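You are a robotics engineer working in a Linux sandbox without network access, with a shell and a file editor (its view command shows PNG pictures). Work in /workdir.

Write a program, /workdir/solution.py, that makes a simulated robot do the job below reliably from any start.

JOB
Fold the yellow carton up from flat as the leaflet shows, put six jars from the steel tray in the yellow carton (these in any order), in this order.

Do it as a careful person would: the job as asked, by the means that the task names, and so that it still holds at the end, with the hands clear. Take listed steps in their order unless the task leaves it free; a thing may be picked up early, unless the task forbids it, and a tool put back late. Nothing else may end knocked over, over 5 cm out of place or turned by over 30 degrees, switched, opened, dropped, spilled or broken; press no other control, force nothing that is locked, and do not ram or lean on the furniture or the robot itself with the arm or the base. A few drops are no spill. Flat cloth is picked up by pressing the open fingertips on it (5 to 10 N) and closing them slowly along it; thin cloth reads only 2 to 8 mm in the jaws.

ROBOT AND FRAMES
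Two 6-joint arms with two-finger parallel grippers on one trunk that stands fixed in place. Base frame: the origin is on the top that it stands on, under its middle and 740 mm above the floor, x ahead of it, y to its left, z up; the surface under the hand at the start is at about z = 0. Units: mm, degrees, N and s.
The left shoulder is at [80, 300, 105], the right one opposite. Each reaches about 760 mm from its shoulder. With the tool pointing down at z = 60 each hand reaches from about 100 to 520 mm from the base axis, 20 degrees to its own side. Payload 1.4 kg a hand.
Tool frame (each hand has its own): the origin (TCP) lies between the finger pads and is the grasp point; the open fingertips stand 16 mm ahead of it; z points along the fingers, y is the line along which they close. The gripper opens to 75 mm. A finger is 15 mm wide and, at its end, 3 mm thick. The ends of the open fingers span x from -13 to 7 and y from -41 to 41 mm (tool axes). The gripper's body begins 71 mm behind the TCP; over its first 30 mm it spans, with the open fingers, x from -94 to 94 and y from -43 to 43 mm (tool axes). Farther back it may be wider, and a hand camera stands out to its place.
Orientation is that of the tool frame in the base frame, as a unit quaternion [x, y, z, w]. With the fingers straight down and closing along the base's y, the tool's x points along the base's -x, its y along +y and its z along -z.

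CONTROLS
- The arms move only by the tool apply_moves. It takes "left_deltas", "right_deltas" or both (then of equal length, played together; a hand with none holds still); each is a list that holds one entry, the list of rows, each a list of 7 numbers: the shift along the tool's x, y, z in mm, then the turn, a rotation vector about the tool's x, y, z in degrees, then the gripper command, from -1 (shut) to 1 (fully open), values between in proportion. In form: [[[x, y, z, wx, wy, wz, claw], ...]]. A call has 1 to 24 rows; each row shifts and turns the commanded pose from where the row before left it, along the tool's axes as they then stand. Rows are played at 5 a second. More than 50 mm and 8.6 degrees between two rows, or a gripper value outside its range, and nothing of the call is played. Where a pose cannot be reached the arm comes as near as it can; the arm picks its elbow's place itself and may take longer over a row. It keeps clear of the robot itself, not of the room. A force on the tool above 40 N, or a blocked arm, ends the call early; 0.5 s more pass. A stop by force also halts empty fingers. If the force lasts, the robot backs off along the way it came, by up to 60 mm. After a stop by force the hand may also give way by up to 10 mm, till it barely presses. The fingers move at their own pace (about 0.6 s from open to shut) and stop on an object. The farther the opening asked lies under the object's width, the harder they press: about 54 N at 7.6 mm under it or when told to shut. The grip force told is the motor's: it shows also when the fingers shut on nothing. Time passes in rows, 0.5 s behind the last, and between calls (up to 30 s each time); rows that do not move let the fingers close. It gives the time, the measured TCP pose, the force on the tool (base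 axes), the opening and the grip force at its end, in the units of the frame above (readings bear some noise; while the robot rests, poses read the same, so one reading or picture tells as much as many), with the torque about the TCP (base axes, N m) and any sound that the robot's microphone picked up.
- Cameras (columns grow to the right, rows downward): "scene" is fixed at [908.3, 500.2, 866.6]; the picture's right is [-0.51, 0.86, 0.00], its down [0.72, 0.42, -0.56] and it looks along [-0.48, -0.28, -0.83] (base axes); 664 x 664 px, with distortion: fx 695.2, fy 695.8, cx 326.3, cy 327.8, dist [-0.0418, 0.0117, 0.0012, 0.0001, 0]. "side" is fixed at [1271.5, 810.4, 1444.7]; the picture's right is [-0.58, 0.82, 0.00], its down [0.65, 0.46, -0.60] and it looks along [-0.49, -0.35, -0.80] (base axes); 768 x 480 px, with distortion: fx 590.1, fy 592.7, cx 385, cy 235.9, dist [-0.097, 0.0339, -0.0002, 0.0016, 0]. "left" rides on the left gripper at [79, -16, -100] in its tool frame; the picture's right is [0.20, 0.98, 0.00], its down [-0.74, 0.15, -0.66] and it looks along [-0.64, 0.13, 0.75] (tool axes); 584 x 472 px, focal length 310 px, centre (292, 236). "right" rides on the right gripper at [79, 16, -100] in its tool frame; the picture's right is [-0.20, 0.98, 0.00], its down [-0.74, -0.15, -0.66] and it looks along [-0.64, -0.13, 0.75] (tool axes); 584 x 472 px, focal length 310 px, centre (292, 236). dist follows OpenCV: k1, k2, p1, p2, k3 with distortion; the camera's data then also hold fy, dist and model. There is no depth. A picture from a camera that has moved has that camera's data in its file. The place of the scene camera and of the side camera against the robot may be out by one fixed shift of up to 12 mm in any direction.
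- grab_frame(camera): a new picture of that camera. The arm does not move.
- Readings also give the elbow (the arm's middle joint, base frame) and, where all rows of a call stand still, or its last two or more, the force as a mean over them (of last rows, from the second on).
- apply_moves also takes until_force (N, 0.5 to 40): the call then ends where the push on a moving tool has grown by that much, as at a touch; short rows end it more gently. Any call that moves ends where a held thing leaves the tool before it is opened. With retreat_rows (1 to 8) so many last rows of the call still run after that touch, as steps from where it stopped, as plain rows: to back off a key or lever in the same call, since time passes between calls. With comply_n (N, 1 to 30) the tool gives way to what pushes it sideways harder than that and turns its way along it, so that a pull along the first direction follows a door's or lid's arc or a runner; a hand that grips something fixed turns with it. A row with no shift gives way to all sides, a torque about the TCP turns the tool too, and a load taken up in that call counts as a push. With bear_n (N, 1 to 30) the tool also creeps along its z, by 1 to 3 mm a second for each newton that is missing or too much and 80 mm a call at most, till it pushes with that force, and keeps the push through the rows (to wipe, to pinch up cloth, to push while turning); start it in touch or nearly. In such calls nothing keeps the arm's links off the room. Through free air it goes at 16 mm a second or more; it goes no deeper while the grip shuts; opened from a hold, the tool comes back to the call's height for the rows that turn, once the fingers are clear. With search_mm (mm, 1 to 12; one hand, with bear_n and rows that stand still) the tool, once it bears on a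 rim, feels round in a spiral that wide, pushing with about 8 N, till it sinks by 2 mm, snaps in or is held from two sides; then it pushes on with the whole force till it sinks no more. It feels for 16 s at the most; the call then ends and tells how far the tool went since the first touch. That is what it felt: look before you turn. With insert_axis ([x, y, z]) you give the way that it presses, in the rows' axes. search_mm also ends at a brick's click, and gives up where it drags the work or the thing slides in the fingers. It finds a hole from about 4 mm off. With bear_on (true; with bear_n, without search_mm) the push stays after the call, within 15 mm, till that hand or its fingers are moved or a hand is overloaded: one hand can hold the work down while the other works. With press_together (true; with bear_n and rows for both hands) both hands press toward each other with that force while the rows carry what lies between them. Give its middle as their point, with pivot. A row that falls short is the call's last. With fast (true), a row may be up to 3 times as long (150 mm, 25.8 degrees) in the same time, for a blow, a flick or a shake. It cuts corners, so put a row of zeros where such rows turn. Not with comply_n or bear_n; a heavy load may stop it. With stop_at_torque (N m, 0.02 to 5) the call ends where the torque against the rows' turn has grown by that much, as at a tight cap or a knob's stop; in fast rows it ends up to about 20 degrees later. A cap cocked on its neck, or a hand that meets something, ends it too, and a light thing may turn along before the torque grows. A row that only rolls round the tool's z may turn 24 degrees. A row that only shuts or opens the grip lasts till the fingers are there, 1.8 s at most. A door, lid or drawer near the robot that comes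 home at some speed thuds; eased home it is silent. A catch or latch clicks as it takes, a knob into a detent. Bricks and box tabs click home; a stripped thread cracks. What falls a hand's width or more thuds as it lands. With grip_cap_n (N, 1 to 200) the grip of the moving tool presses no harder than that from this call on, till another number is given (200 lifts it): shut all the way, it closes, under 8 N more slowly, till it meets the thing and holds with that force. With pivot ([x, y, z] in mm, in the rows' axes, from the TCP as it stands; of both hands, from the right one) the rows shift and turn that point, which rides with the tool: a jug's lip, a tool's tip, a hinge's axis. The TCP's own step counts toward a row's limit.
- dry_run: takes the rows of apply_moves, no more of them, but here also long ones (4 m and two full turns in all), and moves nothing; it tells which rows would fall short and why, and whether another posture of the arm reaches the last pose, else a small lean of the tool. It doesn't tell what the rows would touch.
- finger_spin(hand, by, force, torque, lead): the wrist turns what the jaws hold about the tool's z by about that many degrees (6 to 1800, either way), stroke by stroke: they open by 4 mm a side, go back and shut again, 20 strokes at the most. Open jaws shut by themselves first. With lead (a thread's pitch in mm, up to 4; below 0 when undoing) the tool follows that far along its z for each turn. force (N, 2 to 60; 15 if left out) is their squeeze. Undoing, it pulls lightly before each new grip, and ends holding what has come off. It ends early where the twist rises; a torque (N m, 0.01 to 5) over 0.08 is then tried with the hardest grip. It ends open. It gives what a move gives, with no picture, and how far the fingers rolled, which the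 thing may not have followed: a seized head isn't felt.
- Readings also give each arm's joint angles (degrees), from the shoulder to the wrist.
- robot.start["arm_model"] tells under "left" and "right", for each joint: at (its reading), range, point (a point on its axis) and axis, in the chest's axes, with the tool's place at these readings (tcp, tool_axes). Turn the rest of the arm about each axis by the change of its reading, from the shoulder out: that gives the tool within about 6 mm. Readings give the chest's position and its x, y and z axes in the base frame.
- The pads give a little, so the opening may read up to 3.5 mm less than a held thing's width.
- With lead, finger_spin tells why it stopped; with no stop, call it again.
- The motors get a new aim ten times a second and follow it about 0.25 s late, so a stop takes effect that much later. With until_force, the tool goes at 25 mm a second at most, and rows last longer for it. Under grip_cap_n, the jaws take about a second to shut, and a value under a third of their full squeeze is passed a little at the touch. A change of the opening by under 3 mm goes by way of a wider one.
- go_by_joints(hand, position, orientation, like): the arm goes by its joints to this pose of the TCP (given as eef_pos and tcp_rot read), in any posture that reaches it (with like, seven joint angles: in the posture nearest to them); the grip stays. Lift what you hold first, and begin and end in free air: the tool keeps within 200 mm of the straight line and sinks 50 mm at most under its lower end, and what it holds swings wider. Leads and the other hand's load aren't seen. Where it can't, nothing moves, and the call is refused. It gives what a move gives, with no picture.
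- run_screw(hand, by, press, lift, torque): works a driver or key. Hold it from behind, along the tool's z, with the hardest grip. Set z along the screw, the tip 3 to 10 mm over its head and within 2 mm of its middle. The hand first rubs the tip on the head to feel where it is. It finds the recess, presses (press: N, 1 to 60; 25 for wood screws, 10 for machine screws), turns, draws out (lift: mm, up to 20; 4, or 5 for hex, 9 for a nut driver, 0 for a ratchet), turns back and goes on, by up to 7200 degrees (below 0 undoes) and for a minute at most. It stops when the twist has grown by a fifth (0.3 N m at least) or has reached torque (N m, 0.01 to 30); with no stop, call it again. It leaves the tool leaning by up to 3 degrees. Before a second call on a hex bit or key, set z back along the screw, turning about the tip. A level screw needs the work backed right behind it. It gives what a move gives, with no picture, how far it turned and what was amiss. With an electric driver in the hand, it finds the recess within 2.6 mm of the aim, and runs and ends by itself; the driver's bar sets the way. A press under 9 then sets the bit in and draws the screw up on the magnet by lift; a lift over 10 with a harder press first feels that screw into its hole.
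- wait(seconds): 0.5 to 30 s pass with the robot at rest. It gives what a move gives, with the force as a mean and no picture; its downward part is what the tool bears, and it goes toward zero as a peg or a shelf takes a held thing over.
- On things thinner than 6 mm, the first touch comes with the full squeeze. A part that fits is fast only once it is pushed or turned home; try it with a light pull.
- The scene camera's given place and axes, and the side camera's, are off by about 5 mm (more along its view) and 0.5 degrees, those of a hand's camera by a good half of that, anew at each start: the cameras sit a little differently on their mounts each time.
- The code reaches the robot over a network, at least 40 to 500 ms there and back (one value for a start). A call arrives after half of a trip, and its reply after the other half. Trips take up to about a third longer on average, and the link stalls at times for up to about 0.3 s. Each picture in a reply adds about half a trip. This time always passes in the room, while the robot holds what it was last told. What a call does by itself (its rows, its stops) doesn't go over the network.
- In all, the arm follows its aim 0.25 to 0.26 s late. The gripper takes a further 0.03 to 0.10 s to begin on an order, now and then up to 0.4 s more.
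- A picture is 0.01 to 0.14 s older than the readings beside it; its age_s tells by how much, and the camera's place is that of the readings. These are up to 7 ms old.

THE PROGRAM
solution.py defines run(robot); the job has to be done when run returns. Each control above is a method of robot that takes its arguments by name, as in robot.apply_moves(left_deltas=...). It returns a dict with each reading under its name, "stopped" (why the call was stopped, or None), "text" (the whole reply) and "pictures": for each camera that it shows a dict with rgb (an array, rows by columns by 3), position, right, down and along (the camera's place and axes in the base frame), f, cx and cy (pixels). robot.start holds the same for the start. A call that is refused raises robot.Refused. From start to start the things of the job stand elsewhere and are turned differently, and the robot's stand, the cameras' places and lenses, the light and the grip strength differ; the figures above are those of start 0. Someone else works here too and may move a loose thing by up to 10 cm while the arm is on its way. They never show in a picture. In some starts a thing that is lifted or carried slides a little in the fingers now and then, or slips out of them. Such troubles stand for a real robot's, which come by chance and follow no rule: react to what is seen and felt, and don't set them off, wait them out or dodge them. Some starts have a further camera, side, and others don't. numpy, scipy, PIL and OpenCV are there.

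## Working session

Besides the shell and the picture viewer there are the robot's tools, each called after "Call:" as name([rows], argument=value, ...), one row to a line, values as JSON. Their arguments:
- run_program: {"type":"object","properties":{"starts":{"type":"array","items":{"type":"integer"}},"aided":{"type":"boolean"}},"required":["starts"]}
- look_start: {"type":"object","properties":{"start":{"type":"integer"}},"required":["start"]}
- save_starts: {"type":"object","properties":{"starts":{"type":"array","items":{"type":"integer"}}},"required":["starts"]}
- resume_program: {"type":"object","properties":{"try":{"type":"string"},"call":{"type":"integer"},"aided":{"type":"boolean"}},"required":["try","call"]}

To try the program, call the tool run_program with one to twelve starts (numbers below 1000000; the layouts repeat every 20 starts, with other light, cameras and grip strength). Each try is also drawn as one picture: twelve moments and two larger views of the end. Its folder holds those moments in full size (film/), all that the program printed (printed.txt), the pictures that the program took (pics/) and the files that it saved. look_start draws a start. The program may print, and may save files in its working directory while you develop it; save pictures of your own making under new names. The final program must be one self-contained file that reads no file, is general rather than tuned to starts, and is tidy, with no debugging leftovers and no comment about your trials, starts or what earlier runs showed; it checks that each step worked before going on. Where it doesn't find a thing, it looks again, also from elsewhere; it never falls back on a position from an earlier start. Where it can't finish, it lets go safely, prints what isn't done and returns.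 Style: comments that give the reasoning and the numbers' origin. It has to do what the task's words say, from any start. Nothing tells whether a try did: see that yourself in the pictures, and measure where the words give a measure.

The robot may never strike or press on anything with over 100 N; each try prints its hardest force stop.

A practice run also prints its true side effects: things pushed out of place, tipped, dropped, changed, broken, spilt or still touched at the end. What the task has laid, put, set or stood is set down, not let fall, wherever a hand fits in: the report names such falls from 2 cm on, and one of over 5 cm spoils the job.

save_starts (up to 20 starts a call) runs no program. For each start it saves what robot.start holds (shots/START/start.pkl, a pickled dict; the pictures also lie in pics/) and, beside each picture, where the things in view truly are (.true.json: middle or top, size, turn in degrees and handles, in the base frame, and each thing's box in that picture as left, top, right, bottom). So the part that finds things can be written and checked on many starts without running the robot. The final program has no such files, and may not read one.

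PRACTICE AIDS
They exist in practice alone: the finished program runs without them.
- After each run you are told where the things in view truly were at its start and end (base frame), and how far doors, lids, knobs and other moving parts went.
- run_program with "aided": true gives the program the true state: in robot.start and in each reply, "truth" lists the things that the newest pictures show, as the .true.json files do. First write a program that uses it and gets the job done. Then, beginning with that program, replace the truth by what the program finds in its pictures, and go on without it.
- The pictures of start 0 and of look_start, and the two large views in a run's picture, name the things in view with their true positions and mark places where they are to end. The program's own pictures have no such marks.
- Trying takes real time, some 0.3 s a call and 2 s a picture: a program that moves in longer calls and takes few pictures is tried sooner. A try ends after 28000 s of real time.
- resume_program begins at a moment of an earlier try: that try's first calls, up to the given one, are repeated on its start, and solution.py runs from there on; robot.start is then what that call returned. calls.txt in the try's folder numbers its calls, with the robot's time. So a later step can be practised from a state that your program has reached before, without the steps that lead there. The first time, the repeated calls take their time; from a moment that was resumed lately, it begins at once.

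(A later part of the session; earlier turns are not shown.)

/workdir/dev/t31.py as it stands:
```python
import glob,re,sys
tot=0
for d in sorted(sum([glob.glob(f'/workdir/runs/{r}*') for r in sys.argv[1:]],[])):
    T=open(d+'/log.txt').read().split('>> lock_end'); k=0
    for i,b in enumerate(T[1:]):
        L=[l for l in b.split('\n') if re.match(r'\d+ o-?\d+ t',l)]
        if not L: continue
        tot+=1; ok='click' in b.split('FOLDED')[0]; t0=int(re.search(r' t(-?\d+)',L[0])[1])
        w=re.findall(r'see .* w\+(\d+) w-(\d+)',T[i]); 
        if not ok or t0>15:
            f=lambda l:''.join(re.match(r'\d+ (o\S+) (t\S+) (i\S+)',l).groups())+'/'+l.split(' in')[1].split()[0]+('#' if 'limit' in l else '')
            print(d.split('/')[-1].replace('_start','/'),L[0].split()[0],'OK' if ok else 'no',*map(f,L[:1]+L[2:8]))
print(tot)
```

Call:
run_program(starts=[117,130,131,132,133,134,135,136,138,139], aided=true)

```text
start 117: the program ran to its end; ended at 601 s after 265 calls; force stops 0; side effects: none; picture: runs/038_start117/film.png
truly, at the start (base frame, mm): yellow carton middle [314.0, 231.0, 2.0], turned 169.0 degrees; jar middle [679.0, 297.0, 54.0], turned -13.0 degrees; yellow carton inside top [313.0, 227.0, 3.0], turned 169.0 degrees; jar middle [683.0, 121.0, 54.0], turned 12.0 degrees; jar middle [767.0, 210.0, 54.0], turned 4.0 degrees; jar middle [681.0, 209.0, 54.0], turned 20.0 degrees; jar middle [765.0, 298.0, 54.0], turned 9.0 degrees; jar middle [769.0, 122.0, 54.0], turned -5.0 degrees; yellow carton front wall middle [336.0, 347.0, 2.0], turned to 0.0 degrees (shut 90.0, open 0.0); yellow carton left front ear middle [502.0, 314.0, 2.0], turned to 0.0 degrees (shut 90.0, open 0.0); yellow carton left outer wall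 middle [469.0, 201.0, 2.0], turned to 0.0 degrees (shut 90.0, open 0.0); yellow carton left wall top middle [498.0, 196.0, 2.0], turned to 0.0 degrees (shut 90.0, open 0.0); yellow carton left inner wall middle [527.0, 190.0, 2.0], turned to 0.0 degrees (shut 90.0, open 0.0); leaflet middle [437.0, -106.0, 133.0], turned -164.0 degrees; yellow carton back wall middle [292.0, 115.0, 2.0], turned to 0.0 degrees (shut 90.0, open 0.0); yellow carton left back ear middle [458.0, 84.0, 2.0], turned to 0.0 degrees (shut 90.0, open 0.0)
truly, at the end (base frame, mm): yellow carton middle [357.0, 178.0, 2.0], turned -91.0 degrees; jar middle [679.0, 297.0, 54.0], turned -13.0 degrees; yellow carton inside top [361.0, 178.0, 3.0], turned -91.0 degrees; jar middle [683.0, 121.0, 54.0], turned 12.0 degrees; jar middle [767.0, 210.0, 54.0], turned 4.0 degrees; jar middle [681.0, 209.0, 54.0], turned 20.0 degrees; jar middle [765.0, 298.0, 54.0], turned 9.0 degrees; jar middle [769.0, 122.0, 54.0], turned -5.0 degrees; leaflet middle [437.0, -109.0, 133.0], turned -164.0 degrees; yellow carton left front ear middle [304.0, 312.0, 33.0], turned to 82.0 degrees (shut 90.0, open 0.0); yellow carton left inner wall middle [360.0, 342.0, 57.0], turned to 45.9 degrees (shut 90.0, open 0.0); yellow carton left wall top middle [360.0, 355.0, 32.0], turned to 45.3 degrees (shut 90.0, open 0.0); yellow carton front wall middle [261.0, 180.0, 28.0], turned to 80.2 degrees (shut 90.0, open 0.0); yellow carton left outer wall middle [360.0, 332.0, 15.0], turned to 30.4 degrees (shut 90.0, open 0.0); yellow carton right inner wall middle [354.0, -8.0, 67.0], turned to 1.1 degrees (shut 90.0, open 0.0); yellow carton right wall top middle [355.0, 10.0, 44.0], turned to 1.1 degrees (shut 90.0,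 open 0.0)
truly, parts that move: yellow carton front wall turns from 90 (shut) to 0 (open) degrees: 0 at the start, 0 to 136.6 on the way, 80.2 at the end; yellow carton left front ear turns from 90 (shut) to 0 (open) degrees: 0 at the start, -2.8 to 151.7 on the way, 82 at the end; yellow carton left outer wall turns from 90 (shut) to 0 (open) degrees: 0 at the start, -0.3 to 94 on the way, 30.4 at the end; yellow carton left wall top turns from 90 (shut) to 0 (open) degrees: 0 at the start, -0.1 to 99.5 on the way, 45.3 at the end; yellow carton left inner wall turns from 90 (shut) to 0 (open) degrees: 0 at the start, 0 to 113.1 on the way, 45.9 at the end; yellow carton back wall turns from 90 (shut) to 0 (open) degrees: 0 at the start, -0.1 to 136.3 on the way, 78.4 at the end; yellow carton left back ear turns from 90 (shut) to 0 (open) degrees: 0 at the start, -1.2 to 149.7 on the way, 81.6 at the end; yellow carton right outer wall turns from 90 (shut) to 0 (open) degrees: 0 at the start, 0 to 92.1 on the way, 50 at the end

start 130: the program ran to its end; ended at 687 s after 322 calls; force stops 0; side effects: none; picture: runs/038_start130/film.png
truly, at the start (base frame, mm): yellow carton middle [358.0, 188.0, 2.0], turned -177.0 degrees; jar middle [760.0, 158.0, 54.0], turned -175.0 degrees; yellow carton inside top [358.0, 184.0, 3.0], turned -177.0 degrees; jar middle [697.0, 263.0, 54.0], turned 160.0 degrees; jar middle [676.0, 178.0, 54.0], turned 169.0 degrees; jar middle [781.0, 243.0, 54.0], turned 177.0 degrees; jar middle [656.0, 92.0, 54.0], turned 174.0 degrees; jar middle [739.0, 72.0, 54.0], turned 152.0 degrees; yellow carton front wall middle [352.0, 306.0, 2.0], turned to 0.0 degrees (shut 90.0, open 0.0); yellow carton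 left front ear middle [521.0, 313.0, 2.0], turned to 0.0 degrees (shut 90.0, open 0.0); yellow carton left outer wall middle [515.0, 196.0, 2.0], turned to 0.0 degrees (shut 90.0, open 0.0); yellow carton left wall top middle [545.0, 197.0, 2.0], turned to 0.0 degrees (shut 90.0, open 0.0); leaflet middle [329.0, -86.0, 133.0], turned -178.0 degrees; yellow carton left inner wall middle [574.0, 199.0, 2.0], turned to 0.0 degrees (shut 90.0, open 0.0); yellow carton right front ear middle [183.0, 296.0, 2.0], turned to 0.0 degrees (shut 90.0, open 0.0); yellow carton back wall middle [364.0, 70.0, 2.0], turned to 0.0 degrees (shut 90.0, open 0.0)
truly, at the end (base frame, mm): yellow carton middle [337.0, 167.0, 2.0], turned 82.0 degrees; jar middle [312.0, 245.0, 53.0], turned 169.0 degrees; yellow carton inside top [333.0, 168.0, 3.0], turned 82.0 degrees; jar middle [289.0, 176.0, 53.0], turned 177.0 degrees; jar middle [281.0, 103.0, 53.0], turned 122.0 degrees; jar middle [383.0, 241.0, 53.0], turned 177.0 degrees; jar middle [358.0, 87.0, 53.0], turned 171.0 degrees; jar middle [375.0, 164.0, 53.0], turned 21.0 degrees; leaflet middle [329.0, -86.0, 133.0], turned -178.0 degrees; yellow carton right back ear middle [304.0, 301.0, 30.0], turned to 89.7 degrees (shut 90.0, open 0.0); yellow carton back wall middle [245.0, 181.0, 28.0], turned to 86.0 degrees (shut 90.0, open 0.0); yellow carton right wall top middle [356.0, 294.0, 55.0], turned to 80.3 degrees (shut 90.0, open 0.0); yellow carton right outer wall middle [356.0, 297.0, 28.0], turned to 89.5 degrees (shut 90.0, open 0.0); yellow carton right inner wall middle [355.0, 290.0, 30.0], turned to 98.8 degrees (shut 90.0, open 0.0); yellow carton right front ear middle [407.0, 286.0, 30.0], turned to 89.7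 degrees (shut 90.0, open 0.0); yellow carton left front ear middle [369.0, 34.0, 30.0], turned to 89.7 degrees (shut 90.0, open 0.0)
truly, parts that move: yellow carton front wall turns from 90 (shut) to 0 (open) degrees: 0 at the start, 0 to 136 on the way, 86.1 at the end; yellow carton left front ear turns from 90 (shut) to 0 (open) degrees: 0 at the start, -2 to 147 on the way, 89.7 at the end; yellow carton left outer wall turns from 90 (shut) to 0 (open) degrees: 0 at the start, -0.1 to 94.3 on the way, 89.5 at the end; yellow carton left wall top turns from 90 (shut) to 0 (open) degrees: 0 at the start, 0 to 97.9 on the way, 81.2 at the end; yellow carton left inner wall turns from 90 (shut) to 0 (open) degrees: 0 at the start, 0 to 114 on the way, 97.9 at the end; yellow carton right front ear turns from 90 (shut) to 0 (open) degrees: 0 at the start, -2 to 155.9 on the way, 89.7 at the end; yellow carton back wall turns from 90 (shut) to 0 (open) degrees: 0 at the start, -0.1 to 135.5 on the way, 86 at the end; yellow carton right outer wall turns from 90 (shut) to 0 (open) degrees: 0 at the start, 0 to 92.6 on the way, 89.5 at the end

start 131: the program ran to its end; ended at 708 s after 317 calls; force stops 0; side effects: none; picture: runs/038_start131/film.png
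truly, at the start (base frame, mm): yellow carton middle [290.0, 155.0, 2.0], turned -172.0 degrees; jar middle [609.0, 82.0, 54.0], turned -99.0 degrees; yellow carton inside top [290.0, 151.0, 3.0], turned -172.0 degrees; jar middle [697.0, 77.0, 54.0], turned -90.0 degrees; jar middle [789.0, 158.0, 54.0], turned -107.0 degrees; jar middle [784.0, 72.0, 54.0], turned -85.0 degrees; jar middle [613.0, 168.0, 54.0], turned -82.0 degrees; jar middle [701.0, 163.0, 54.0], turned -74.0 degrees; yellow carton left front ear middle [440.0, 295.0, 2.0], turned to 0.0 degrees (shut 90.0, open 0.0); yellow carton left outer wall middle [445.0, 178.0, 2.0], turned to 0.0 degrees (shut 90.0, open 0.0); yellow carton front wall middle [273.0, 272.0, 2.0], turned to 0.0 degrees (shut 90.0, open 0.0); yellow carton left wall top middle [475.0, 182.0, 2.0], turned to 0.0 degrees (shut 90.0, open 0.0); yellow carton left inner wall middle [504.0, 186.0, 2.0], turned to 0.0 degrees (shut 90.0, open 0.0); leaflet middle [360.0, -102.0, 133.0], turned 180.0 degrees; yellow carton left back ear middle [474.0, 64.0, 2.0], turned to 0.0 degrees (shut 90.0, open 0.0); yellow carton back wall middle [307.0, 38.0, 2.0], turned to 0.0 degrees (shut 90.0, open 0.0)
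truly, at the end (base frame, mm): yellow carton middle [316.0, 194.0, 2.0], turned 66.0 degrees; jar middle [348.0, 179.0, 53.0], turned -107.0 degrees; yellow carton inside top [313.0, 196.0, 3.0], turned 66.0 degrees; jar middle [274.0, 213.0, 53.0], turned -113.0 degrees; jar middle [237.0, 148.0, 53.0], turned -137.0 degrees; jar middle [303.0, 286.0, 53.0], turned -76.0 degrees; jar middle [319.0, 107.0, 53.0], turned 142.0 degrees; jar middle [379.0, 255.0, 53.0], turned -136.0 degrees; leaflet middle [360.0, -102.0, 133.0], turned 180.0 degrees; yellow carton back wall middle [231.0, 232.0, 28.0], turned to 86.1 degrees (shut 90.0, open 0.0); yellow carton right back ear middle [320.0, 332.0, 30.0], turned to 89.7 degrees (shut 90.0, open 0.0); yellow carton right wall top middle [367.0, 311.0, 55.0], turned to 80.6 degrees (shut 90.0, open 0.0); yellow carton right inner wall middle [366.0, 308.0, 30.0], turned to 98.5 degrees (shut 90.0, open 0.0); yellow carton right outer wall middle [369.0, 314.0, 28.0], turned to 89.5 degrees (shut 90.0, open 0.0); yellow carton left back ear middle [218.0, 98.0, 30.0], turned to 89.7 degrees (shut 90.0, open 0.0); yellow carton right front ear middle [415.0, 291.0, 30.0], turned to 89.7 degrees (shut 90.0, open 0.0)
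truly, parts that move: yellow carton left front ear turns from 90 (shut) to 0 (open) degrees: 0 at the start, -13.5 to 147.5 on the way, 89.7 at the end; yellow carton left outer wall turns from 90 (shut) to 0 (open) degrees: 0 at the start, 0 to 92.8 on the way, 89.5 at the end; yellow carton front wall turns from 90 (shut) to 0 (open) degrees: 0 at the start, 0 to 142.6 on the way, 86.1 at the end; yellow carton left wall top turns from 90 (shut) to 0 (open) degrees: 0 at the start, -0.3 to 98.9 on the way, 80.7 at the end; yellow carton left inner wall turns from 90 (shut) to 0 (open) degrees: 0 at the start, 0 to 113.4 on the way, 98.5 at the end; yellow carton left back ear turns from 90 (shut) to 0 (open) degrees: 0 at the start, -0.7 to 150 on the way, 89.7 at the end; yellow carton back wall turns from 90 (shut) to 0 (open) degrees: 0 at the start, -0.1 to 140.7 on the way, 86.1 at the end; yellow carton right outer wall turns from 90 (shut) to 0 (open) degrees: 0 at the start, -0.2 to 91.2 on the way, 89.5 at the end

start 132: the program ran to its end; ended at 717 s after 343 calls; force stops 0; side effects: none; picture: runs/038_start132/film.png
truly, at the start (base frame, mm): yellow carton middle [310.0, 212.0, 2.0], turned 174.0 degrees; jar middle [713.0, 252.0, 54.0], turned -170.0 degrees; yellow carton inside top [309.0, 208.0, 3.0], turned 174.0 degrees; jar middle [625.0, 77.0, 54.0], turned -173.0 degrees; jar middle [627.0, 253.0, 54.0], turned 173.0 degrees; jar middle [626.0, 165.0, 54.0], turned -178.0 degrees; jar middle [712.0, 164.0, 54.0], turned -162.0 degrees; jar middle [711.0, 76.0, 54.0], turned 165.0 degrees; yellow carton front wall middle [321.0, 330.0, 2.0], turned to 0.0 degrees (shut 90.0, open 0.0); yellow carton left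 front ear middle [489.0, 312.0, 2.0], turned to 0.0 degrees (shut 90.0, open 0.0); yellow carton left outer wall middle [466.0, 197.0, 2.0], turned to 0.0 degrees (shut 90.0, open 0.0); yellow carton left wall top middle [496.0, 194.0, 2.0], turned to 0.0 degrees (shut 90.0, open 0.0); yellow carton left inner wall middle [525.0, 191.0, 2.0], turned to 0.0 degrees (shut 90.0, open 0.0); leaflet middle [315.0, -97.0, 133.0], turned -174.0 degrees; yellow carton back wall middle [298.0, 95.0, 2.0], turned to 0.0 degrees (shut 90.0, open 0.0); yellow carton left back ear middle [466.0, 80.0, 2.0], turned to 0.0 degrees (shut 90.0, open 0.0)
truly, at the end (base frame, mm): yellow carton middle [338.0, 214.0, 2.0], turned 76.0 degrees; jar middle [291.0, 230.0, 53.0], turned 156.0 degrees; yellow carton inside top [334.0, 215.0, 3.0], turned 76.0 degrees; jar middle [311.0, 305.0, 53.0], turned -178.0 degrees; jar middle [271.0, 159.0, 53.0], turned 164.0 degrees; jar middle [415.0, 268.0, 53.0], turned 137.0 degrees; jar middle [355.0, 135.0, 53.0], turned -148.0 degrees; jar middle [365.0, 212.0, 53.0], turned 7.0 degrees; leaflet middle [315.0, -97.0, 133.0], turned -174.0 degrees; yellow carton back wall middle [248.0, 237.0, 28.0], turned to 87.6 degrees (shut 90.0, open 0.0); yellow carton right wall top middle [370.0, 338.0, 55.0], turned to 80.1 degrees (shut 90.0, open 0.0); yellow carton right inner wall middle [369.0, 334.0, 30.0], turned to 99.0 degrees (shut 90.0, open 0.0); yellow carton right outer wall middle [371.0, 341.0, 28.0], turned to 89.5 degrees (shut 90.0, open 0.0); yellow carton right front ear middle [419.0, 325.0, 28.0], turned to 89.7 degrees (shut 90.0, open 0.0); yellow carton left back ear middle [257.0, 103.0, 29.0], turned to 89.7 degrees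 (shut 90.0, open 0.0); yellow carton left front ear middle [355.0, 78.0, 28.0], turned to 89.7 degrees (shut 90.0, open 0.0)
truly, parts that move: yellow carton front wall turns from 90 (shut) to 0 (open) degrees: 0 at the start, 0 to 136 on the way, 87.7 at the end; yellow carton left front ear turns from 90 (shut) to 0 (open) degrees: 0 at the start, -2 to 155.8 on the way, 89.7 at the end; yellow carton left outer wall turns from 90 (shut) to 0 (open) degrees: 0 at the start, -0.2 to 93.2 on the way, 89.5 at the end; yellow carton left wall top turns from 90 (shut) to 0 (open) degrees: 0 at the start, -0.1 to 97.5 on the way, 80 at the end; yellow carton left inner wall turns from 90 (shut) to 0 (open) degrees: 0 at the start, 0 to 111.9 on the way, 99.1 at the end; yellow carton back wall turns from 90 (shut) to 0 (open) degrees: 0 at the start, -0.1 to 141 on the way, 87.6 at the end; yellow carton left back ear turns from 90 (shut) to 0 (open) degrees: 0 at the start, -1 to 149.3 on the way, 89.7 at the end; yellow carton right outer wall turns from 90 (shut) to 0 (open) degrees: 0 at the start, -0.1 to 92 on the way, 89.5 at the end

start 133: the program ran to its end; ended at 177 s after 92 calls; force stops 0; side effects: none; picture: runs/038_start133/film.png
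truly, at the start (base frame, mm): yellow carton middle [359.0, 233.0, 2.0], turned -166.0 degrees; jar middle [788.0, 121.0, 54.0], turned 171.0 degrees; yellow carton inside top [360.0, 229.0, 3.0], turned -166.0 degrees; jar middle [780.0, 209.0, 54.0], turned -156.0 degrees; jar middle [772.0, 296.0, 54.0], turned -164.0 degrees; jar middle [686.0, 289.0, 54.0], turned 179.0 degrees; jar middle [702.0, 114.0, 54.0], turned -167.0 degrees; jar middle [694.0, 201.0, 54.0], turned -172.0 degrees; yellow carton front wall middle [329.0, 347.0, 2.0], turned to 0.0 degrees (shut 90.0, open 0.0); yellow carton left outer wall middle [511.0, 272.0, 2.0], turned to 0.0 degrees (shut 90.0, open 0.0); yellow carton left front ear middle [494.0, 388.0, 2.0], turned to 0.0 degrees (shut 90.0, open 0.0); yellow carton left wall top middle [540.0, 279.0, 2.0], turned to 0.0 degrees (shut 90.0, open 0.0); yellow carton left inner wall middle [569.0, 287.0, 2.0], turned to 0.0 degrees (shut 90.0, open 0.0); yellow carton back wall middle [388.0, 118.0, 2.0], turned to 0.0 degrees (shut 90.0, open 0.0); leaflet middle [389.0, -91.0, 133.0], turned -179.0 degrees; yellow carton left back ear middle [551.0, 162.0, 2.0], turned to 0.0 degrees (shut 90.0, open 0.0)
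truly, at the end (base frame, mm): yellow carton middle [365.0, 292.0, 2.0], turned -176.0 degrees; jar middle [788.0, 121.0, 54.0], turned 171.0 degrees; yellow carton inside top [365.0, 288.0, 3.0], turned -176.0 degrees; jar middle [780.0, 209.0, 54.0], turned -156.0 degrees; jar middle [772.0, 296.0, 54.0], turned -164.0 degrees; jar middle [686.0, 289.0, 54.0], turned 179.0 degrees; jar middle [702.0, 114.0, 54.0], turned -167.0 degrees; jar middle [694.0, 201.0, 54.0], turned -172.0 degrees; yellow carton right front ear middle [190.0, 376.0, 27.0], turned to -0.7 degrees (shut 90.0, open 0.0); yellow carton right wall top middle [178.0, 280.0, 2.0], turned to 0.0 degrees (shut 90.0, open 0.0); yellow carton right outer wall middle [208.0, 282.0, 2.0], turned to 0.1 degrees (shut 90.0, open 0.0); yellow carton right inner wall middle [149.0, 278.0, 2.0], turned to 0.0 degrees (shut 90.0, open 0.0); leaflet middle [389.0, -91.0, 133.0], turned -179.0 degrees; yellow carton right back ear middle [203.0, 165.0, 2.0], turned to 0.2 degrees (shut 90.0, open 0.0); yellow carton front wall middle [359.0, 386.0, 28.0], turned to 83.9 degrees (shut 90.0, open 0.0); yellow carton back wall middle [372.0, 174.0, 2.0], turned to 1.1 degrees (shut 90.0, open 0.0)
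truly, parts that move: yellow carton front wall turns from 90 (shut) to 0 (open) degrees: 0 at the start, 0 to 142.8 on the way, 83.9 at the end; yellow carton left outer wall turns from 90 (shut) to 0 (open) degrees: 0 at the start, 0 to 0.2 on the way, 0.2 at the end; yellow carton left front ear turns from 90 (shut) to 0 (open) degrees: 0 at the start, -13.8 to 0 on the way, -0.7 at the end; yellow carton left wall top turns from 90 (shut) to 0 (open) degrees: 0 at the start, 0 to 0 on the way, -0 at the end; yellow carton left inner wall turns from 90 (shut) to 0 (open) degrees: 0 at the start, 0 to 0 on the way, -0 at the end; yellow carton back wall turns from 90 (shut) to 0 (open) degrees: 0 at the start, -0.1 to 1.1 on the way, 1.1 at the end; yellow carton left back ear turns from 90 (shut) to 0 (open) degrees: 0 at the start, 0 to 0 on the way, 0 at the end; yellow carton right outer wall turns from 90 (shut) to 0 (open) degrees: 0 at the start, 0 to 0.1 on the way, 0.1 at the end

start 134: the program ran to its end; ended at 657 s after 314 calls; force stops 0; side effects: none; picture: runs/038_start134/film.png
truly, at the start (base frame, mm): yellow carton middle [296.0, 192.0, 2.0], turned -177.0 degrees; jar middle [773.0, 90.0, 54.0], turned 176.0 degrees; yellow carton inside top [297.0, 188.0, 3.0], turned -177.0 degrees; jar middle [673.0, 162.0, 54.0], turned -167.0 degrees; jar middle [658.0, 249.0, 54.0], turned -176.0 degrees; jar middle [743.0, 264.0, 54.0], turned -159.0 degrees; jar middle [688.0, 76.0, 54.0], turned -162.0 degrees; jar middle [758.0, 177.0, 54.0], turned -151.0 degrees; yellow carton left front ear middle [458.0, 319.0, 2.0], turned to 0.0 degrees (shut 90.0, open 0.0); yellow carton front wall middle [290.0, 310.0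, 2.0], turned to 0.0 degrees (shut 90.0, open 0.0); yellow carton left outer wall middle [454.0, 201.0, 2.0], turned to 0.0 degrees (shut 90.0, open 0.0); yellow carton left wall top middle [484.0, 203.0, 2.0], turned to 0.0 degrees (shut 90.0, open 0.0); yellow carton left inner wall middle [513.0, 205.0, 2.0], turned to 0.0 degrees (shut 90.0, open 0.0); leaflet middle [330.0, -89.0, 133.0], turned -176.0 degrees; yellow carton left back ear middle [472.0, 86.0, 2.0], turned to 0.0 degrees (shut 90.0, open 0.0); yellow carton back wall middle [303.0, 74.0, 2.0], turned to 0.0 degrees (shut 90.0, open 0.0)
truly, at the end (base frame, mm): yellow carton middle [324.0, 204.0, 2.0], turned 75.0 degrees; jar middle [291.0, 219.0, 53.0], turned 174.0 degrees; yellow carton inside top [320.0, 205.0, 3.0], turned 75.0 degrees; jar middle [294.0, 294.0, 53.0], turned -166.0 degrees; jar middle [253.0, 150.0, 53.0], turned 170.0 degrees; jar middle [357.0, 206.0, 53.0], turned -173.0 degrees; jar middle [377.0, 274.0, 53.0], turned 165.0 degrees; jar middle [339.0, 121.0, 53.0], turned -43.0 degrees; yellow carton back wall middle [233.0, 228.0, 28.0], turned to 85.9 degrees (shut 90.0, open 0.0); yellow carton right back ear middle [307.0, 341.0, 30.0], turned to 89.7 degrees (shut 90.0, open 0.0); leaflet middle [330.0, -89.0, 133.0], turned -176.0 degrees; yellow carton right wall top middle [357.0, 328.0, 55.0], turned to 80.6 degrees (shut 90.0, open 0.0); yellow carton right inner wall middle [356.0, 324.0, 30.0], turned to 98.5 degrees (shut 90.0, open 0.0); yellow carton right outer wall middle [358.0, 331.0, 28.0], turned to 89.5 degrees (shut 90.0, open 0.0); yellow carton right front ear middle [407.0, 314.0, 30.0], turned to 89.7 degrees (shut 90.0, open 0.0); yellow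 carton left back ear middle [241.0, 94.0, 30.0], turned to 89.7 degrees (shut 90.0, open 0.0)
truly, parts that move: yellow carton left front ear turns from 90 (shut) to 0 (open) degrees: 0 at the start, -0.9 to 152.1 on the way, 89.7 at the end; yellow carton front wall turns from 90 (shut) to 0 (open) degrees: 0 at the start, 0 to 135 on the way, 85.9 at the end; yellow carton left outer wall turns from 90 (shut) to 0 (open) degrees: 0 at the start, -0.1 to 95.1 on the way, 89.5 at the end; yellow carton left wall top turns from 90 (shut) to 0 (open) degrees: 0 at the start, -0.1 to 85.4 on the way, 79.7 at the end; yellow carton left inner wall turns from 90 (shut) to 0 (open) degrees: 0 at the start, 0 to 113.2 on the way, 99.4 at the end; yellow carton left back ear turns from 90 (shut) to 0 (open) degrees: 0 at the start, -0.8 to 153.2 on the way, 89.7 at the end; yellow carton back wall turns from 90 (shut) to 0 (open) degrees: 0 at the start, -0.1 to 134.7 on the way, 85.9 at the end; yellow carton right outer wall turns from 90 (shut) to 0 (open) degrees: 0 at the start, -0.1 to 92.7 on the way, 89.5 at the end

start 135: the program ran to its end; ended at 626 s after 287 calls; force stops 0; side effects: none; picture: runs/038_start135/film.png
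truly, at the start (base frame, mm): yellow carton middle [288.0, 236.0, 2.0], turned -180.0 degrees; jar middle [710.0, 135.0, 54.0], turned -161.0 degrees; yellow carton inside top [288.0, 232.0, 3.0], turned -180.0 degrees; jar middle [624.0, 47.0, 54.0], turned -172.0 degrees; jar middle [624.0, 135.0, 54.0], turned -177.0 degrees; jar middle [710.0, 47.0, 54.0], turned 166.0 degrees; jar middle [624.0, 223.0, 54.0], turned 174.0 degrees; jar middle [710.0, 223.0, 54.0], turned -169.0 degrees; yellow carton left outer wall middle [445.0, 237.0, 2.0], turned to 0.0 degrees (shut 90.0, open 0.0); yellow carton left front ear middle [456.0, 354.0, 2.0], turned to 0.0 degrees (shut 90.0, open 0.0); yellow carton left wall top middle [475.0, 237.0, 2.0], turned to 0.0 degrees (shut 90.0, open 0.0); yellow carton front wall middle [287.0, 354.0, 2.0], turned to 0.0 degrees (shut 90.0, open 0.0); yellow carton left inner wall middle [505.0, 237.0, 2.0], turned to 0.0 degrees (shut 90.0, open 0.0); leaflet middle [380.0, -115.0, 133.0], turned 180.0 degrees; yellow carton left back ear middle [457.0, 120.0, 2.0], turned to 0.0 degrees (shut 90.0, open 0.0); yellow carton back wall middle [288.0, 118.0, 2.0], turned to 0.0 degrees (shut 90.0, open 0.0)
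truly, at the end (base frame, mm): yellow carton middle [401.0, 260.0, 2.0], turned 128.0 degrees; jar middle [710.0, 135.0, 54.0], turned -161.0 degrees; yellow carton inside top [398.0, 257.0, 3.0], turned 128.0 degrees; jar middle [624.0, 47.0, 54.0], turned -172.0 degrees; jar middle [624.0, 135.0, 54.0], turned -177.0 degrees; jar middle [710.0, 47.0, 54.0], turned 166.0 degrees; jar middle [624.0, 223.0, 54.0], turned 174.0 degrees; jar middle [710.0, 223.0, 54.0], turned -169.0 degrees; yellow carton right wall top middle [297.0, 395.0, 40.0], turned to 56.0 degrees (shut 90.0, open 0.0); yellow carton right inner wall middle [313.0, 374.0, 50.0], turned to 68.0 degrees (shut 90.0, open 0.0); yellow carton right outer wall middle [309.0, 379.0, 19.0], turned to 40.9 degrees (shut 90.0, open 0.0); leaflet middle [379.0, -166.0, 133.0], turned 178.0 degrees; yellow carton right front ear middle [361.0, 395.0, 29.0], turned to 84.5 degrees (shut 90.0, open 0.0); yellow carton right back ear middle [281.0, 332.0, 28.0], turned to 86.3 degrees (shut 90.0, open 0.0); yellow carton back wall middle [328.0, 204.0, 28.0], turned to 89.0 degrees (shut 90.0, open 0.0); yellow carton front wall middle [474.0, 316.0, 28.0], turned to 87.4 degrees (shut 90.0, open 0.0)
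truly, parts that move: yellow carton left outer wall turns from 90 (shut) to 0 (open) degrees: 0 at the start, 0 to 93 on the way, 89.6 at the end; yellow carton left front ear turns from 90 (shut) to 0 (open) degrees: 0 at the start, -4.3 to 152.5 on the way, 89.7 at the end; yellow carton left wall top turns from 90 (shut) to 0 (open) degrees: 0 at the start, 0 to 95.7 on the way, 80 at the end; yellow carton front wall turns from 90 (shut) to 0 (open) degrees: 0 at the start, 0 to 137.7 on the way, 87.4 at the end; yellow carton left inner wall turns from 90 (shut) to 0 (open) degrees: 0 at the start, 0 to 111.8 on the way, 99.2 at the end; yellow carton left back ear turns from 90 (shut) to 0 (open) degrees: 0 at the start, -0.7 to 146.4 on the way, 89.7 at the end; yellow carton back wall turns from 90 (shut) to 0 (open) degrees: 0 at the start, -0.1 to 140.3 on the way, 89 at the end; yellow carton right outer wall turns from 90 (shut) to 0 (open) degrees: 0 at the start, 0 to 91.7 on the way, 40.9 at the end

start 136: the program ran to its end; ended at 615 s after 290 calls; force stops 0; side effects: none; picture: runs/038_start136/film.png
truly, at the start (base frame, mm): yellow carton middle [299.0, 199.0, 2.0], turned 174.0 degrees; jar middle [621.0, 194.0, 54.0], turned 14.0 degrees; yellow carton inside top [298.0, 195.0, 3.0], turned 174.0 degrees; jar middle [707.0, 187.0, 54.0], turned -2.0 degrees; jar middle [699.0, 99.0, 54.0], turned -11.0 degrees; jar middle [629.0, 282.0, 54.0], turned -19.0 degrees; jar middle [613.0, 107.0, 54.0], turned 6.0 degrees; jar middle [715.0, 274.0, 54.0], turned 3.0 degrees; yellow carton left front ear middle [480.0, 296.0, 2.0], turned to 0.0 degrees (shut 90.0, open 0.0); yellow carton front wall middle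 [312.0, 316.0, 2.0], turned to 0.0 degrees (shut 90.0, open 0.0); yellow carton left outer wall middle [455.0, 181.0, 2.0], turned to 0.0 degrees (shut 90.0, open 0.0); yellow carton left wall top middle [485.0, 178.0, 2.0], turned to 0.0 degrees (shut 90.0, open 0.0); leaflet middle [353.0, -113.0, 133.0], turned 176.0 degrees; yellow carton left inner wall middle [514.0, 175.0, 2.0], turned to 0.0 degrees (shut 90.0, open 0.0); yellow carton left back ear middle [454.0, 64.0, 2.0], turned to 0.0 degrees (shut 90.0, open 0.0); yellow carton back wall middle [285.0, 81.0, 2.0], turned to 0.0 degrees (shut 90.0, open 0.0)
truly, at the end (base frame, mm): yellow carton middle [335.0, 190.0, 2.0], turned 83.0 degrees; jar middle [293.0, 275.0, 53.0], turned -17.0 degrees; yellow carton inside top [331.0, 191.0, 3.0], turned 83.0 degrees; jar middle [286.0, 200.0, 53.0], turned 8.0 degrees; jar middle [282.0, 121.0, 53.0], turned -7.0 degrees; jar middle [378.0, 264.0, 53.0], turned 11.0 degrees; jar middle [358.0, 111.0, 53.0], turned 15.0 degrees; jar middle [372.0, 193.0, 53.0], turned -32.0 degrees; leaflet middle [353.0, -113.0, 133.0], turned 176.0 degrees; yellow carton right back ear middle [300.0, 323.0, 29.0], turned to 89.7 degrees (shut 90.0, open 0.0); yellow carton back wall middle [243.0, 202.0, 28.0], turned to 86.5 degrees (shut 90.0, open 0.0); yellow carton right wall top middle [351.0, 317.0, 55.0], turned to 79.8 degrees (shut 90.0, open 0.0); yellow carton right outer wall middle [352.0, 320.0, 28.0], turned to 89.5 degrees (shut 90.0, open 0.0); yellow carton right inner wall middle [351.0, 313.0, 30.0], turned to 99.3 degrees (shut 90.0, open 0.0); yellow carton right front ear middle [402.0, 310.0, 29.0], turned to 89.7 degrees (shut 90.0, open 0.0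); yellow carton left front ear middle [370.0, 57.0, 29.0], turned to 89.7 degrees (shut 90.0, open 0.0)
truly, parts that move: yellow carton left front ear turns from 90 (shut) to 0 (open) degrees: 0 at the start, -7.5 to 152.6 on the way, 89.7 at the end; yellow carton front wall turns from 90 (shut) to 0 (open) degrees: 0 at the start, 0 to 139.8 on the way, 86.4 at the end; yellow carton left outer wall turns from 90 (shut) to 0 (open) degrees: 0 at the start, -0.1 to 95.1 on the way, 89.5 at the end; yellow carton left wall top turns from 90 (shut) to 0 (open) degrees: 0 at the start, -0.2 to 96 on the way, 81.3 at the end; yellow carton left inner wall turns from 90 (shut) to 0 (open) degrees: 0 at the start, -0.4 to 113.3 on the way, 97.8 at the end; yellow carton left back ear turns from 90 (shut) to 0 (open) degrees: 0 at the start, -0.8 to 152.5 on the way, 89.7 at the end; yellow carton back wall turns from 90 (shut) to 0 (open) degrees: 0 at the start, -0.1 to 137.7 on the way, 86.5 at the end; yellow carton right outer wall turns from 90 (shut) to 0 (open) degrees: 0 at the start, 0 to 92 on the way, 89.5 at the end

start 138: the program ran to its end; ended at 656 s after 329 calls; force stops 1, the hardest at 40 N; side effects: none; picture: runs/038_start138/film.png
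truly, at the start (base frame, mm): yellow carton middle [269.0, 191.0, 2.0], turned -178.0 degrees; jar middle [658.0, 1.0, 54.0], turned 161.0 degrees; yellow carton inside top [269.0, 187.0, 3.0], turned -178.0 degrees; jar middle [674.0, 176.0, 54.0], turned -174.0 degrees; jar middle [666.0, 89.0, 54.0], turned -166.0 degrees; jar middle [589.0, 184.0, 54.0], turned 169.0 degrees; jar middle [572.0, 9.0, 54.0], turned -177.0 degrees; jar middle [580.0, 97.0, 54.0], turned 178.0 degrees; yellow carton left front ear middle [433.0, 314.0, 2.0], turned to 0.0 degrees (shut 90.0, open 0.0); yellow carton left outer wall middle [426.0, 197.0, 2.0], turned to 0.0 degrees (shut 90.0, open 0.0); yellow carton left wall top middle [456.0, 198.0, 2.0], turned to 0.0 degrees (shut 90.0, open 0.0); yellow carton left inner wall middle [485.0, 199.0, 2.0], turned to 0.0 degrees (shut 90.0, open 0.0); yellow carton front wall middle [264.0, 309.0, 2.0], turned to 0.0 degrees (shut 90.0, open 0.0); leaflet middle [270.0, -118.0, 133.0], turned 179.0 degrees; yellow carton left back ear middle [442.0, 81.0, 2.0], turned to 0.0 degrees (shut 90.0, open 0.0); yellow carton back wall middle [273.0, 73.0, 2.0], turned to 0.0 degrees (shut 90.0, open 0.0)
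truly, at the end (base frame, mm): yellow carton middle [330.0, 200.0, 2.0], turned 75.0 degrees; jar middle [307.0, 286.0, 53.0], turned 166.0 degrees; yellow carton inside top [326.0, 201.0, 3.0], turned 75.0 degrees; jar middle [286.0, 211.0, 53.0], turned 146.0 degrees; jar middle [262.0, 140.0, 53.0], turned 162.0 degrees; jar middle [364.0, 193.0, 53.0], turned 94.0 degrees; jar middle [383.0, 267.0, 53.0], turned 152.0 degrees; jar middle [346.0, 114.0, 53.0], turned -173.0 degrees; leaflet middle [270.0, -119.0, 133.0], turned 179.0 degrees; yellow carton right back ear middle [313.0, 336.0, 29.0], turned to 89.7 degrees (shut 90.0, open 0.0); yellow carton back wall middle [240.0, 223.0, 28.0], turned to 86.8 degrees (shut 90.0, open 0.0); yellow carton right wall top middle [363.0, 323.0, 55.0], turned to 80.5 degrees (shut 90.0, open 0.0); yellow carton right inner wall middle [362.0, 319.0, 30.0], turned to 98.6 degrees (shut 90.0, open 0.0); yellow carton right outer wall middle [363.0, 326.0, 28.0], turned to 89.5 degrees (shut 90.0, open 0.0); yellow carton right front ear middle [412.0, 310.0, 29.0], turned to 89.7 degrees (shut 90.0, open 0.0); yellow carton left back ear middle [248.0, 89.0, 29.0], turned to 89.7 degrees (shut 90.0, open 0.0)
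truly, parts that move: yellow carton left front ear turns from 90 (shut) to 0 (open) degrees: 0 at the start, -0.9 to 154.1 on the way, 89.7 at the end; yellow carton left outer wall turns from 90 (shut) to 0 (open) degrees: 0 at the start, 0 to 94 on the way, 89.5 at the end; yellow carton left wall top turns from 90 (shut) to 0 (open) degrees: 0 at the start, -0.1 to 94.2 on the way, 80 at the end; yellow carton left inner wall turns from 90 (shut) to 0 (open) degrees: 0 at the start, 0 to 111.1 on the way, 99.1 at the end; yellow carton front wall turns from 90 (shut) to 0 (open) degrees: 0 at the start, 0 to 134.8 on the way, 86.7 at the end; yellow carton left back ear turns from 90 (shut) to 0 (open) degrees: 0 at the start, -1 to 154.9 on the way, 89.7 at the end; yellow carton back wall turns from 90 (shut) to 0 (open) degrees: 0 at the start, -0.1 to 135.8 on the way, 86.8 at the end; yellow carton right outer wall turns from 90 (shut) to 0 (open) degrees: 0 at the start, 0 to 91.8 on the way, 89.5 at the end

start 139: the program ran to its end; ended at 630 s after 303 calls; force stops 0; side effects: none; picture: runs/038_start139/film.png
truly, at the start (base frame, mm): yellow carton middle [309.0, 224.0, 2.0], turned 170.0 degrees; jar middle [770.0, 9.0, 54.0], turned -16.0 degrees; yellow carton inside top [308.0, 220.0, 3.0], turned 170.0 degrees; jar middle [785.0, 96.0, 54.0], turned -7.0 degrees; jar middle [801.0, 182.0, 54.0], turned -2.0 degrees; jar middle [685.0, 24.0, 54.0], turned 1.0 degrees; jar middle [716.0, 197.0, 54.0], turned -24.0 degrees; jar middle [701.0, 110.0, 54.0], turned 9.0 degrees; yellow carton front wall middle [329.0, 340.0, 2.0], turned to 0.0 degrees (shut 90.0, open 0.0); yellow carton left front ear middle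 [495.0, 310.0, 2.0], turned to 0.0 degrees (shut 90.0, open 0.0); yellow carton left outer wall middle [464.0, 197.0, 2.0], turned to 0.0 degrees (shut 90.0, open 0.0); yellow carton left wall top middle [493.0, 192.0, 2.0], turned to 0.0 degrees (shut 90.0, open 0.0); yellow carton left inner wall middle [522.0, 187.0, 2.0], turned to 0.0 degrees (shut 90.0, open 0.0); leaflet middle [382.0, -86.0, 133.0], turned -180.0 degrees; yellow carton back wall middle [288.0, 107.0, 2.0], turned to 0.0 degrees (shut 90.0, open 0.0); yellow carton left back ear middle [455.0, 80.0, 2.0], turned to 0.0 degrees (shut 90.0, open 0.0)
truly, at the end (base frame, mm): yellow carton middle [331.0, 198.0, 2.0], turned 94.0 degrees; jar middle [272.0, 273.0, 53.0], turned 96.0 degrees; jar middle [278.0, 201.0, 53.0], turned -1.0 degrees; jar middle [289.0, 124.0, 53.0], turned -10.0 degrees; jar middle [358.0, 285.0, 53.0], turned -32.0 degrees; jar middle [365.0, 210.0, 53.0], turned -58.0 degrees; jar middle [369.0, 121.0, 53.0], turned 29.0 degrees; leaflet middle [382.0, -86.0, 133.0], turned -180.0 degrees; yellow carton right wall top middle [321.0, 325.0, 55.0], turned to 80.3 degrees (shut 90.0, open 0.0); yellow carton right outer wall middle [321.0, 329.0, 28.0], turned to 89.5 degrees (shut 90.0, open 0.0); yellow carton right inner wall middle [321.0, 321.0, 30.0], turned to 98.8 degrees (shut 90.0, open 0.0); yellow carton back wall middle [238.0, 191.0, 28.0], turned to 86.0 degrees (shut 90.0, open 0.0); yellow carton right front ear middle [373.0, 329.0, 30.0], turned to 89.7 degrees (shut 90.0, open 0.0); yellow carton left wall top middle [341.0, 71.0, 55.0], turned to 80.8 degrees (shut 90.0, open 0.0); yellow carton front wall middle [424.0, 205.0, 28.0], turned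 to 86.0 degrees (shut 90.0, open 0.0); yellow carton left outer wall middle [341.0, 67.0, 28.0], turned to 89.5 degrees (shut 90.0, open 0.0)
truly, parts that move: yellow carton front wall turns from 90 (shut) to 0 (open) degrees: 0 at the start, 0 to 137.8 on the way, 86 at the end; yellow carton left front ear turns from 90 (shut) to 0 (open) degrees: 0 at the start, -4.5 to 151.4 on the way, 89.7 at the end; yellow carton left outer wall turns from 90 (shut) to 0 (open) degrees: 0 at the start, 0 to 93.5 on the way, 89.5 at the end; yellow carton left wall top turns from 90 (shut) to 0 (open) degrees: 0 at the start, 0 to 99 on the way, 80.8 at the end; yellow carton left inner wall turns from 90 (shut) to 0 (open) degrees: 0 at the start, 0 to 108.3 on the way, 98.3 at the end; yellow carton back wall turns from 90 (shut) to 0 (open) degrees: 0 at the start, -0.1 to 136.8 on the way, 86 at the end; yellow carton left back ear turns from 90 (shut) to 0 (open) degrees: 0 at the start, -0.8 to 150.6 on the way, 89.7 at the end; yellow carton right outer wall turns from 90 (shut) to 0 (open) degrees: 0 at the start, 0 to 90.7 on the way, 89.5 at the end
```

```bash
cd /workdir; ./S 038 | sed -E 's/real.*//; s/([wPCeljTRU])[0-9]+/\1/g' | cut -c1-330; python3 dev/t31.py 038
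```

```text
038_start117  w P w C e e C e e l C l C k116 C k138 k153 C k174 C k195 C k229 C k250 FAIL [('fold', 1616), ('each', 1607), ('until', 1462)] Trouble('an end is not locked') 
038_start130  w P w C e e C e e l C l C k126 C** k148 C k171 C** FOLDED T j j j j j j{thud} U j R R DONE 
038_start131  w P w C e e C e e l C l C k117 C k139** k154 C** FOLDED C T j j j j j{thud} U j j R R DONE 
038_start132  w P w C e e C e e l C l C k117 C** k141 C k166** FOLDED C T j j!(unseen) j j j j U j!(unseen) R DONE 
038_start133  w P!(shifted)!(the carton has been moved) w w!(shifted)!(the carton has been moved) w w w w 1613), ('each', 1607), ('until', 1462)] Trouble('a long wall is not up (the carton has been moved)') 
038_start134  w P w C e e C e e l C l C k118 C** k146 C k169** FOLDED C T j j j j j j{thud} U j R R DONE 
038_start135  w P w C e e C e e l C l C k117 C** k146 C k169 k184 k199 C k220 C k241 C k266 l C C FAIL [('fold', 1616), ('each', 1607), ('until', 1462)] Trouble('an end is not locked') 
038_start136  w P w C e e C e e l C l C k117 C** k139 C k164** FOLDED C T j j j j j j j j R DONE 
038_start138  w P w C e e C e e l C l C k118 C** k142 C k165** FOLDED C T j j j j{thud stops s} U U j j j R DONE 
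038_start139  w P w C e e C e e l C l C k117 C k139** k154 C** FOLDED T j U j j j j j j R R DONE 
038/117 123 no o50t1i1/0 o94t47i12/11 o92t69i11/13 o91t83i8/23 o90t98i9/27 o90t100i15/25 o90t99i14/22
038/117 139 no o53t57i2/0 o71t76i5/21 o81t95i8/22 o81t95i8/22 o87t98i10/19 o89t76i94/18 o90t67i113/19
038/117 160 no o53t54i55/0 o47t51i51/49 o62t60i58/53 o60t59i60/59 o59t58i61/58 o59t55i64/57 o40t55i57/75
038/117 181 no o50t52i53/0 o48t51i52/45 o63t59i60/46 o61t58i61/50 o62t56i63/50 o61t55i65/48 o40t55i58/83
038/117 202 no o47t52i54/0 o51t51i49/39 o67t58i60/40 o63t57i62/39 o43t56i56/35 o21t48i42/83 o21t54i31/84
038/117 236 no o35t46i45/0 o45t53i53/38 o54t59i61/39 o43t56i58/43 o20t50i53/30 o21t54i58/22 o21t53i56/26
038/117 251 no o30t46i47/0 o42t55i55/39 o41t56i58/41 o40t56i58/41 o22t48i50/30 o22t50i52/27 o24t49i52/29
038/130 156 no o46t0i1/0 o90t50i12/11 o90t85i9/15 o90t87i7/17 o89t95i10/23 o89t98i13/21 o89t99i13/19
038/130 178 OK o51t57i2/0 o71t77i4/20 o77t94i10/23 o79t96i8/23 o76t94i11/27 o90t70i109/19 o90t70i109/19
038/131 124 no o50t1i1/0 o93t46i13/12 o92t69i11/15 o91t82i9/23 o90t95i9/27 o90t98i11/26 o90t99i12/24
038/131 140 OK o53t57i1/0 o70t77i4/21 o80t95i8/23 o86t93i7/15 o87t97i9/13 o89t74i98/18 o90t66i113/20
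038/132 149 no o46t1i0/0 o53t6i6/-2 o58t5i5/-2 o90t51i12/9 o90t90i9/13 o90t92i8/11 o88t98i11/11
038/132 167 OK o51t58i4/0 o68t77i7/22 o69t97i10/24 o78t94i11/26 o77t92i14/28 o89t71i103/17 o89t71i103/15
038/134 154 no o45t0i0/0 o90t52i12/8 o90t88i9/10 o90t92i8/13 o88t96i11/11 o88t98i13/9 o88t98i15/6
038/134 170 OK o51t57i2/0 o68t79i5/23 o76t96i9/25 o79t94i10/24 o80t92i14/20 o89t77i93/18 o90t72i108/17
038/135 154 no o45t1i1/0 o90t49i12/8 o90t88i9/11 o87t92i8/12 o87t97i10/12 o88t98i14/10 o88t98i13/8
038/135 170 no o51t58i1/0 o69t78i4/21 o73t96i9/24 o75t96i9/29 o75t94i11/32 o79t70i50/30 o90t40i128/29
038/135 185 no o52t47i69/0 o47t46i57/46 o46t57i66/56 o46t56i66/64 o46t56i66/65 o39t56i68/59 o36t56i68/78
038/135 206 no o50t56i66/0 o44t49i56/41 o45t57i66/52 o45t56i66/59 o46t56i67/59 o46t52i71/59 o35t53i71/60
038/135 227 no o47t55i67/0 o42t50i58/46 o44t57i66/59 o42t56i67/64 o43t56i68/67 o37t56i68/92 o38t56i68/92
038/135 248 no o40t57i67/0 o42t50i58/44 o43t57i66/57 o41t56i68/63 o42t56i68/63 o41t55i69/63 o38t55i69/91
038/136 147 no o45t0i1/0 o54t4i6/-1 o57t4i6/0 o90t48i14/8 o90t88i12/10 o89t91i10/10 o87t96i13/12
038/136 165 OK o51t57i4/0 o67t78i7/25 o74t95i11/28 o77t95i10/33 o76t93i13/31 o90t70i104/20 o90t70i104/17
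038/138 150 no o45t0i0/0 o91t51i12/11 o90t90i11/12 o88t93i8/13 o88t96i11/9 o88t98i14/7 o89t98i14/5
038/138 166 OK o51t57i1/0 o68t79i4/26 o70t98i7/29 o80t95i9/30 o79t93i13/30 o89t75i96/19 o90t72i108/20
038/139 124 no o50t1i1/0 o94t47i12/11 o92t79i11/12 o90t89i8/19 o90t96i9/15 o90t99i12/14 o90t99i12/12
038/139 140 OK o53t58i1/0 o71t77i4/22 o82t95i9/23 o82t94i10/23 o87t98i10/16 o89t74i97/17 o90t72i108/18
35
```

```bash
cd /workdir && sed -n '/SURVEY/,$p' runs/038_start133/log.txt | cut -c1-200 | head -56
```

```text
SURVEY [352.9 238.6  14.7] off [-6.1  5.6  0. ] zero [ 0.1 -0.9  0.1  1.4  1.7 -1.4] [ 0.2 -0.3 -4. ] {'left': array([ 1. ,  2.7, -1.8, -0.6,  0.2,  0.2]), 'scene': array([-2.5, 10.3, -4.8, -0.6,  0. 
>> raise_wall w+ @18 cpu4
>> push  @18 cpu4
  shove [283,71,0] [269,125,0]
19 32s _dropping [284,65,132] e[-1,1,2] f[-4,3,-3] g0.1 | [359,233,14] 
  20 see [353,239,15]  sh0.76 j6 moved[0,0,0] 0.1s err[0,0,1] 
21 37s _dropping [274,120,17] e[13,-20,8] f[2,-4,4] g0.1 | [365,274,7] 
22 38s _dropping [272,128,17] e[12,-19,8] f[4,-6,1] g0.1 | [366,280,6] 
23 41s _dropping [274,124,128] e[0,1,-4] f[-3,1,-4] g0.1 | [366,280,6] 
  24 see [360,294,4]  sh0.71 j6 moved[0,12,-3] 0.1s err[0,9,-2] 
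25 46s _dropping [106,388,141] e[1,-1,1] f[1,0,0] g74.8 | [366,280,6] 
  26 see [360,296,3]  sh0.69 j6 moved[0,13,-4] 0.2s err[0,10,-3] 
27 50s _dropping [179,285,206] e[1,0,-1] f[0,1,0] g74.8 | [366,280,6] 
  28 see [360,295,4]  sh0.67 j6 moved[0,12,-4] 0.2s err[0,9,-2] 
  style 40 cost [245.]
29 54s _dropping [343,446,106] e[-1,-2,0] f[-1,-2,0] g48.1 | [366,280,6] 
  30 see [361,294,-4]  sh0.62 j6 moved[1,0,-8] 0.1s err[2,9,-10] 
  TROUBLE in_place shifted
  TROUBLE raise_wall the carton has been moved
31 56s _dropping [323,480,146] e[2,0,-3] f[4,7,1] g74.5 | [366,280,6] 
  32 see [363,295,-4]  sh0.65 j6 moved[2,0,0] 0.2s err[3,9,-10] 
33 60s _dropping [105,388,138] e[1,0,-1] f[1,0,1] g74.5 | [366,280,6] 
  34 see [360,296,3]  sh0.70 j6 moved[-1,1,7] 0.2s err[0,10,-3] 
35 64s _dropping [177,285,205] e[0,0,-2] f[2,1,0] g74.5 | [366,280,6] 
  36 see [360,293,4]  sh0.68 j6 moved[-1,-1,8] 0.1s err[0,8,-2] 
>> raise_wall w+ @36 cpu8
  style 40 cost [220.]
37 67s _dropping [345,449,105] e[0,-1,0] f[-3,-8,-1] g47.6 | [366,280,6] 
  38 see [359,298,6]  sh0.38 j6 moved[-1,2,2] 0.2s err[-1,12,0] 
39 71s _dropping [347,415,33] e[0,-6,5] f[0,2,2] g6.6 | [364,276,5] z7 T3 w+18
40 75s _dropping [356,348,34] e[4,-2,6] f[-3,1,6] g2.7 | [364,291,4] z3 T1 w+140 e++-5 e-+-5
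41 82s bend [356,348,33] e[4,-2,5] f[-1,2,4] g2.3 | [364,291,4] z3 T1 w+143 e++-14 e-+-14
42 84s _dropping [354,390,51] e[5,1,4] f[-5,-2,-2] g1.8 | [365,292,4] w+88
43 86s _dropping [334,390,85] e[0,0,-4] f[0,-2,-2] g30.0 | [365,292,4] w+84
  44 see [362,308,7] w+83 sh0.48 j6 moved[2,13,3] 0.2s err[3,11,3] 
45 90s _dropping [107,390,141] e[3,1,1] f[0,1,0] g74.4 | [365,292,4] w+84
  46 see [357,347,0] w+93 sh0.73 j6 moved[-3,51,-4] 0.2s err[-2,49,-4] w+:10
47 93s _dropping [178,284,204] e[1,-1,-3] f[1,1,-2] g74.4 | [365,292,4] w+84
  48 see [360,298,3] w+6 sh0.78 j6 moved[0,2,0] 0.2s err[1,0,-1] w+:-78
>> raise_wall w+ @48 cpu9
  style 40 cost [237.]
49 97s _dropping [344,453,104] e[0,-2,-1] f[-4,-8,-2] g43.5 | [365,292,4] w+84
  50 see [355,298,-3]  sh0.62 j6 moved[-5,0,-7] 0.2s err[-4,1,-7] w+:-78
  TROUBLE in_place shifted
  TROUBLE raise_wall the carton has been moved
51 100s _dropping [323,487,146] e[0,0,-3] f[0,0,-2] g73.6 | [365,292,4] w+84
  52 see [351,287,-6]  sh0.42 j6 moved[-4,-11,-3] 0.2s err[-8,-11,-10] w+:-79
53 104s _dropping [105,388,139] e[1,0,-1] f[0,1,1] g73.6 | [365,292,4] w+84
  54 see [359,299,3]  sh0.68 j6 moved[4,1,6] 0.1s err[0,1,-1] w+:-78
55 107s _dropping [178,286,205] e[1,1,-3] f[0,0,-2] g73.6 | [365,292,4] w+84
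  56 see [360,298,3]  sh0.74 j6 moved[5,0,6] 0.2s err[1,0,-1] w+:-78
>> raise_wall w+ @56 cpu11
  style 40 cost [238.]
57 111s _dropping [345,453,107] e[0,-2,1] f[-4,-8,0] g44.2 | [365,292,4] w+84
  58 see [355,298,-3]  sh0.68 j6 moved[-4,0,-6] 0.2s err[-4,1,-7] w+:-79
59 115s _dropping [346,426,25] e[-1,2,-3] f[2,2,-1] g0.0 | [365,292,4] w+84
```

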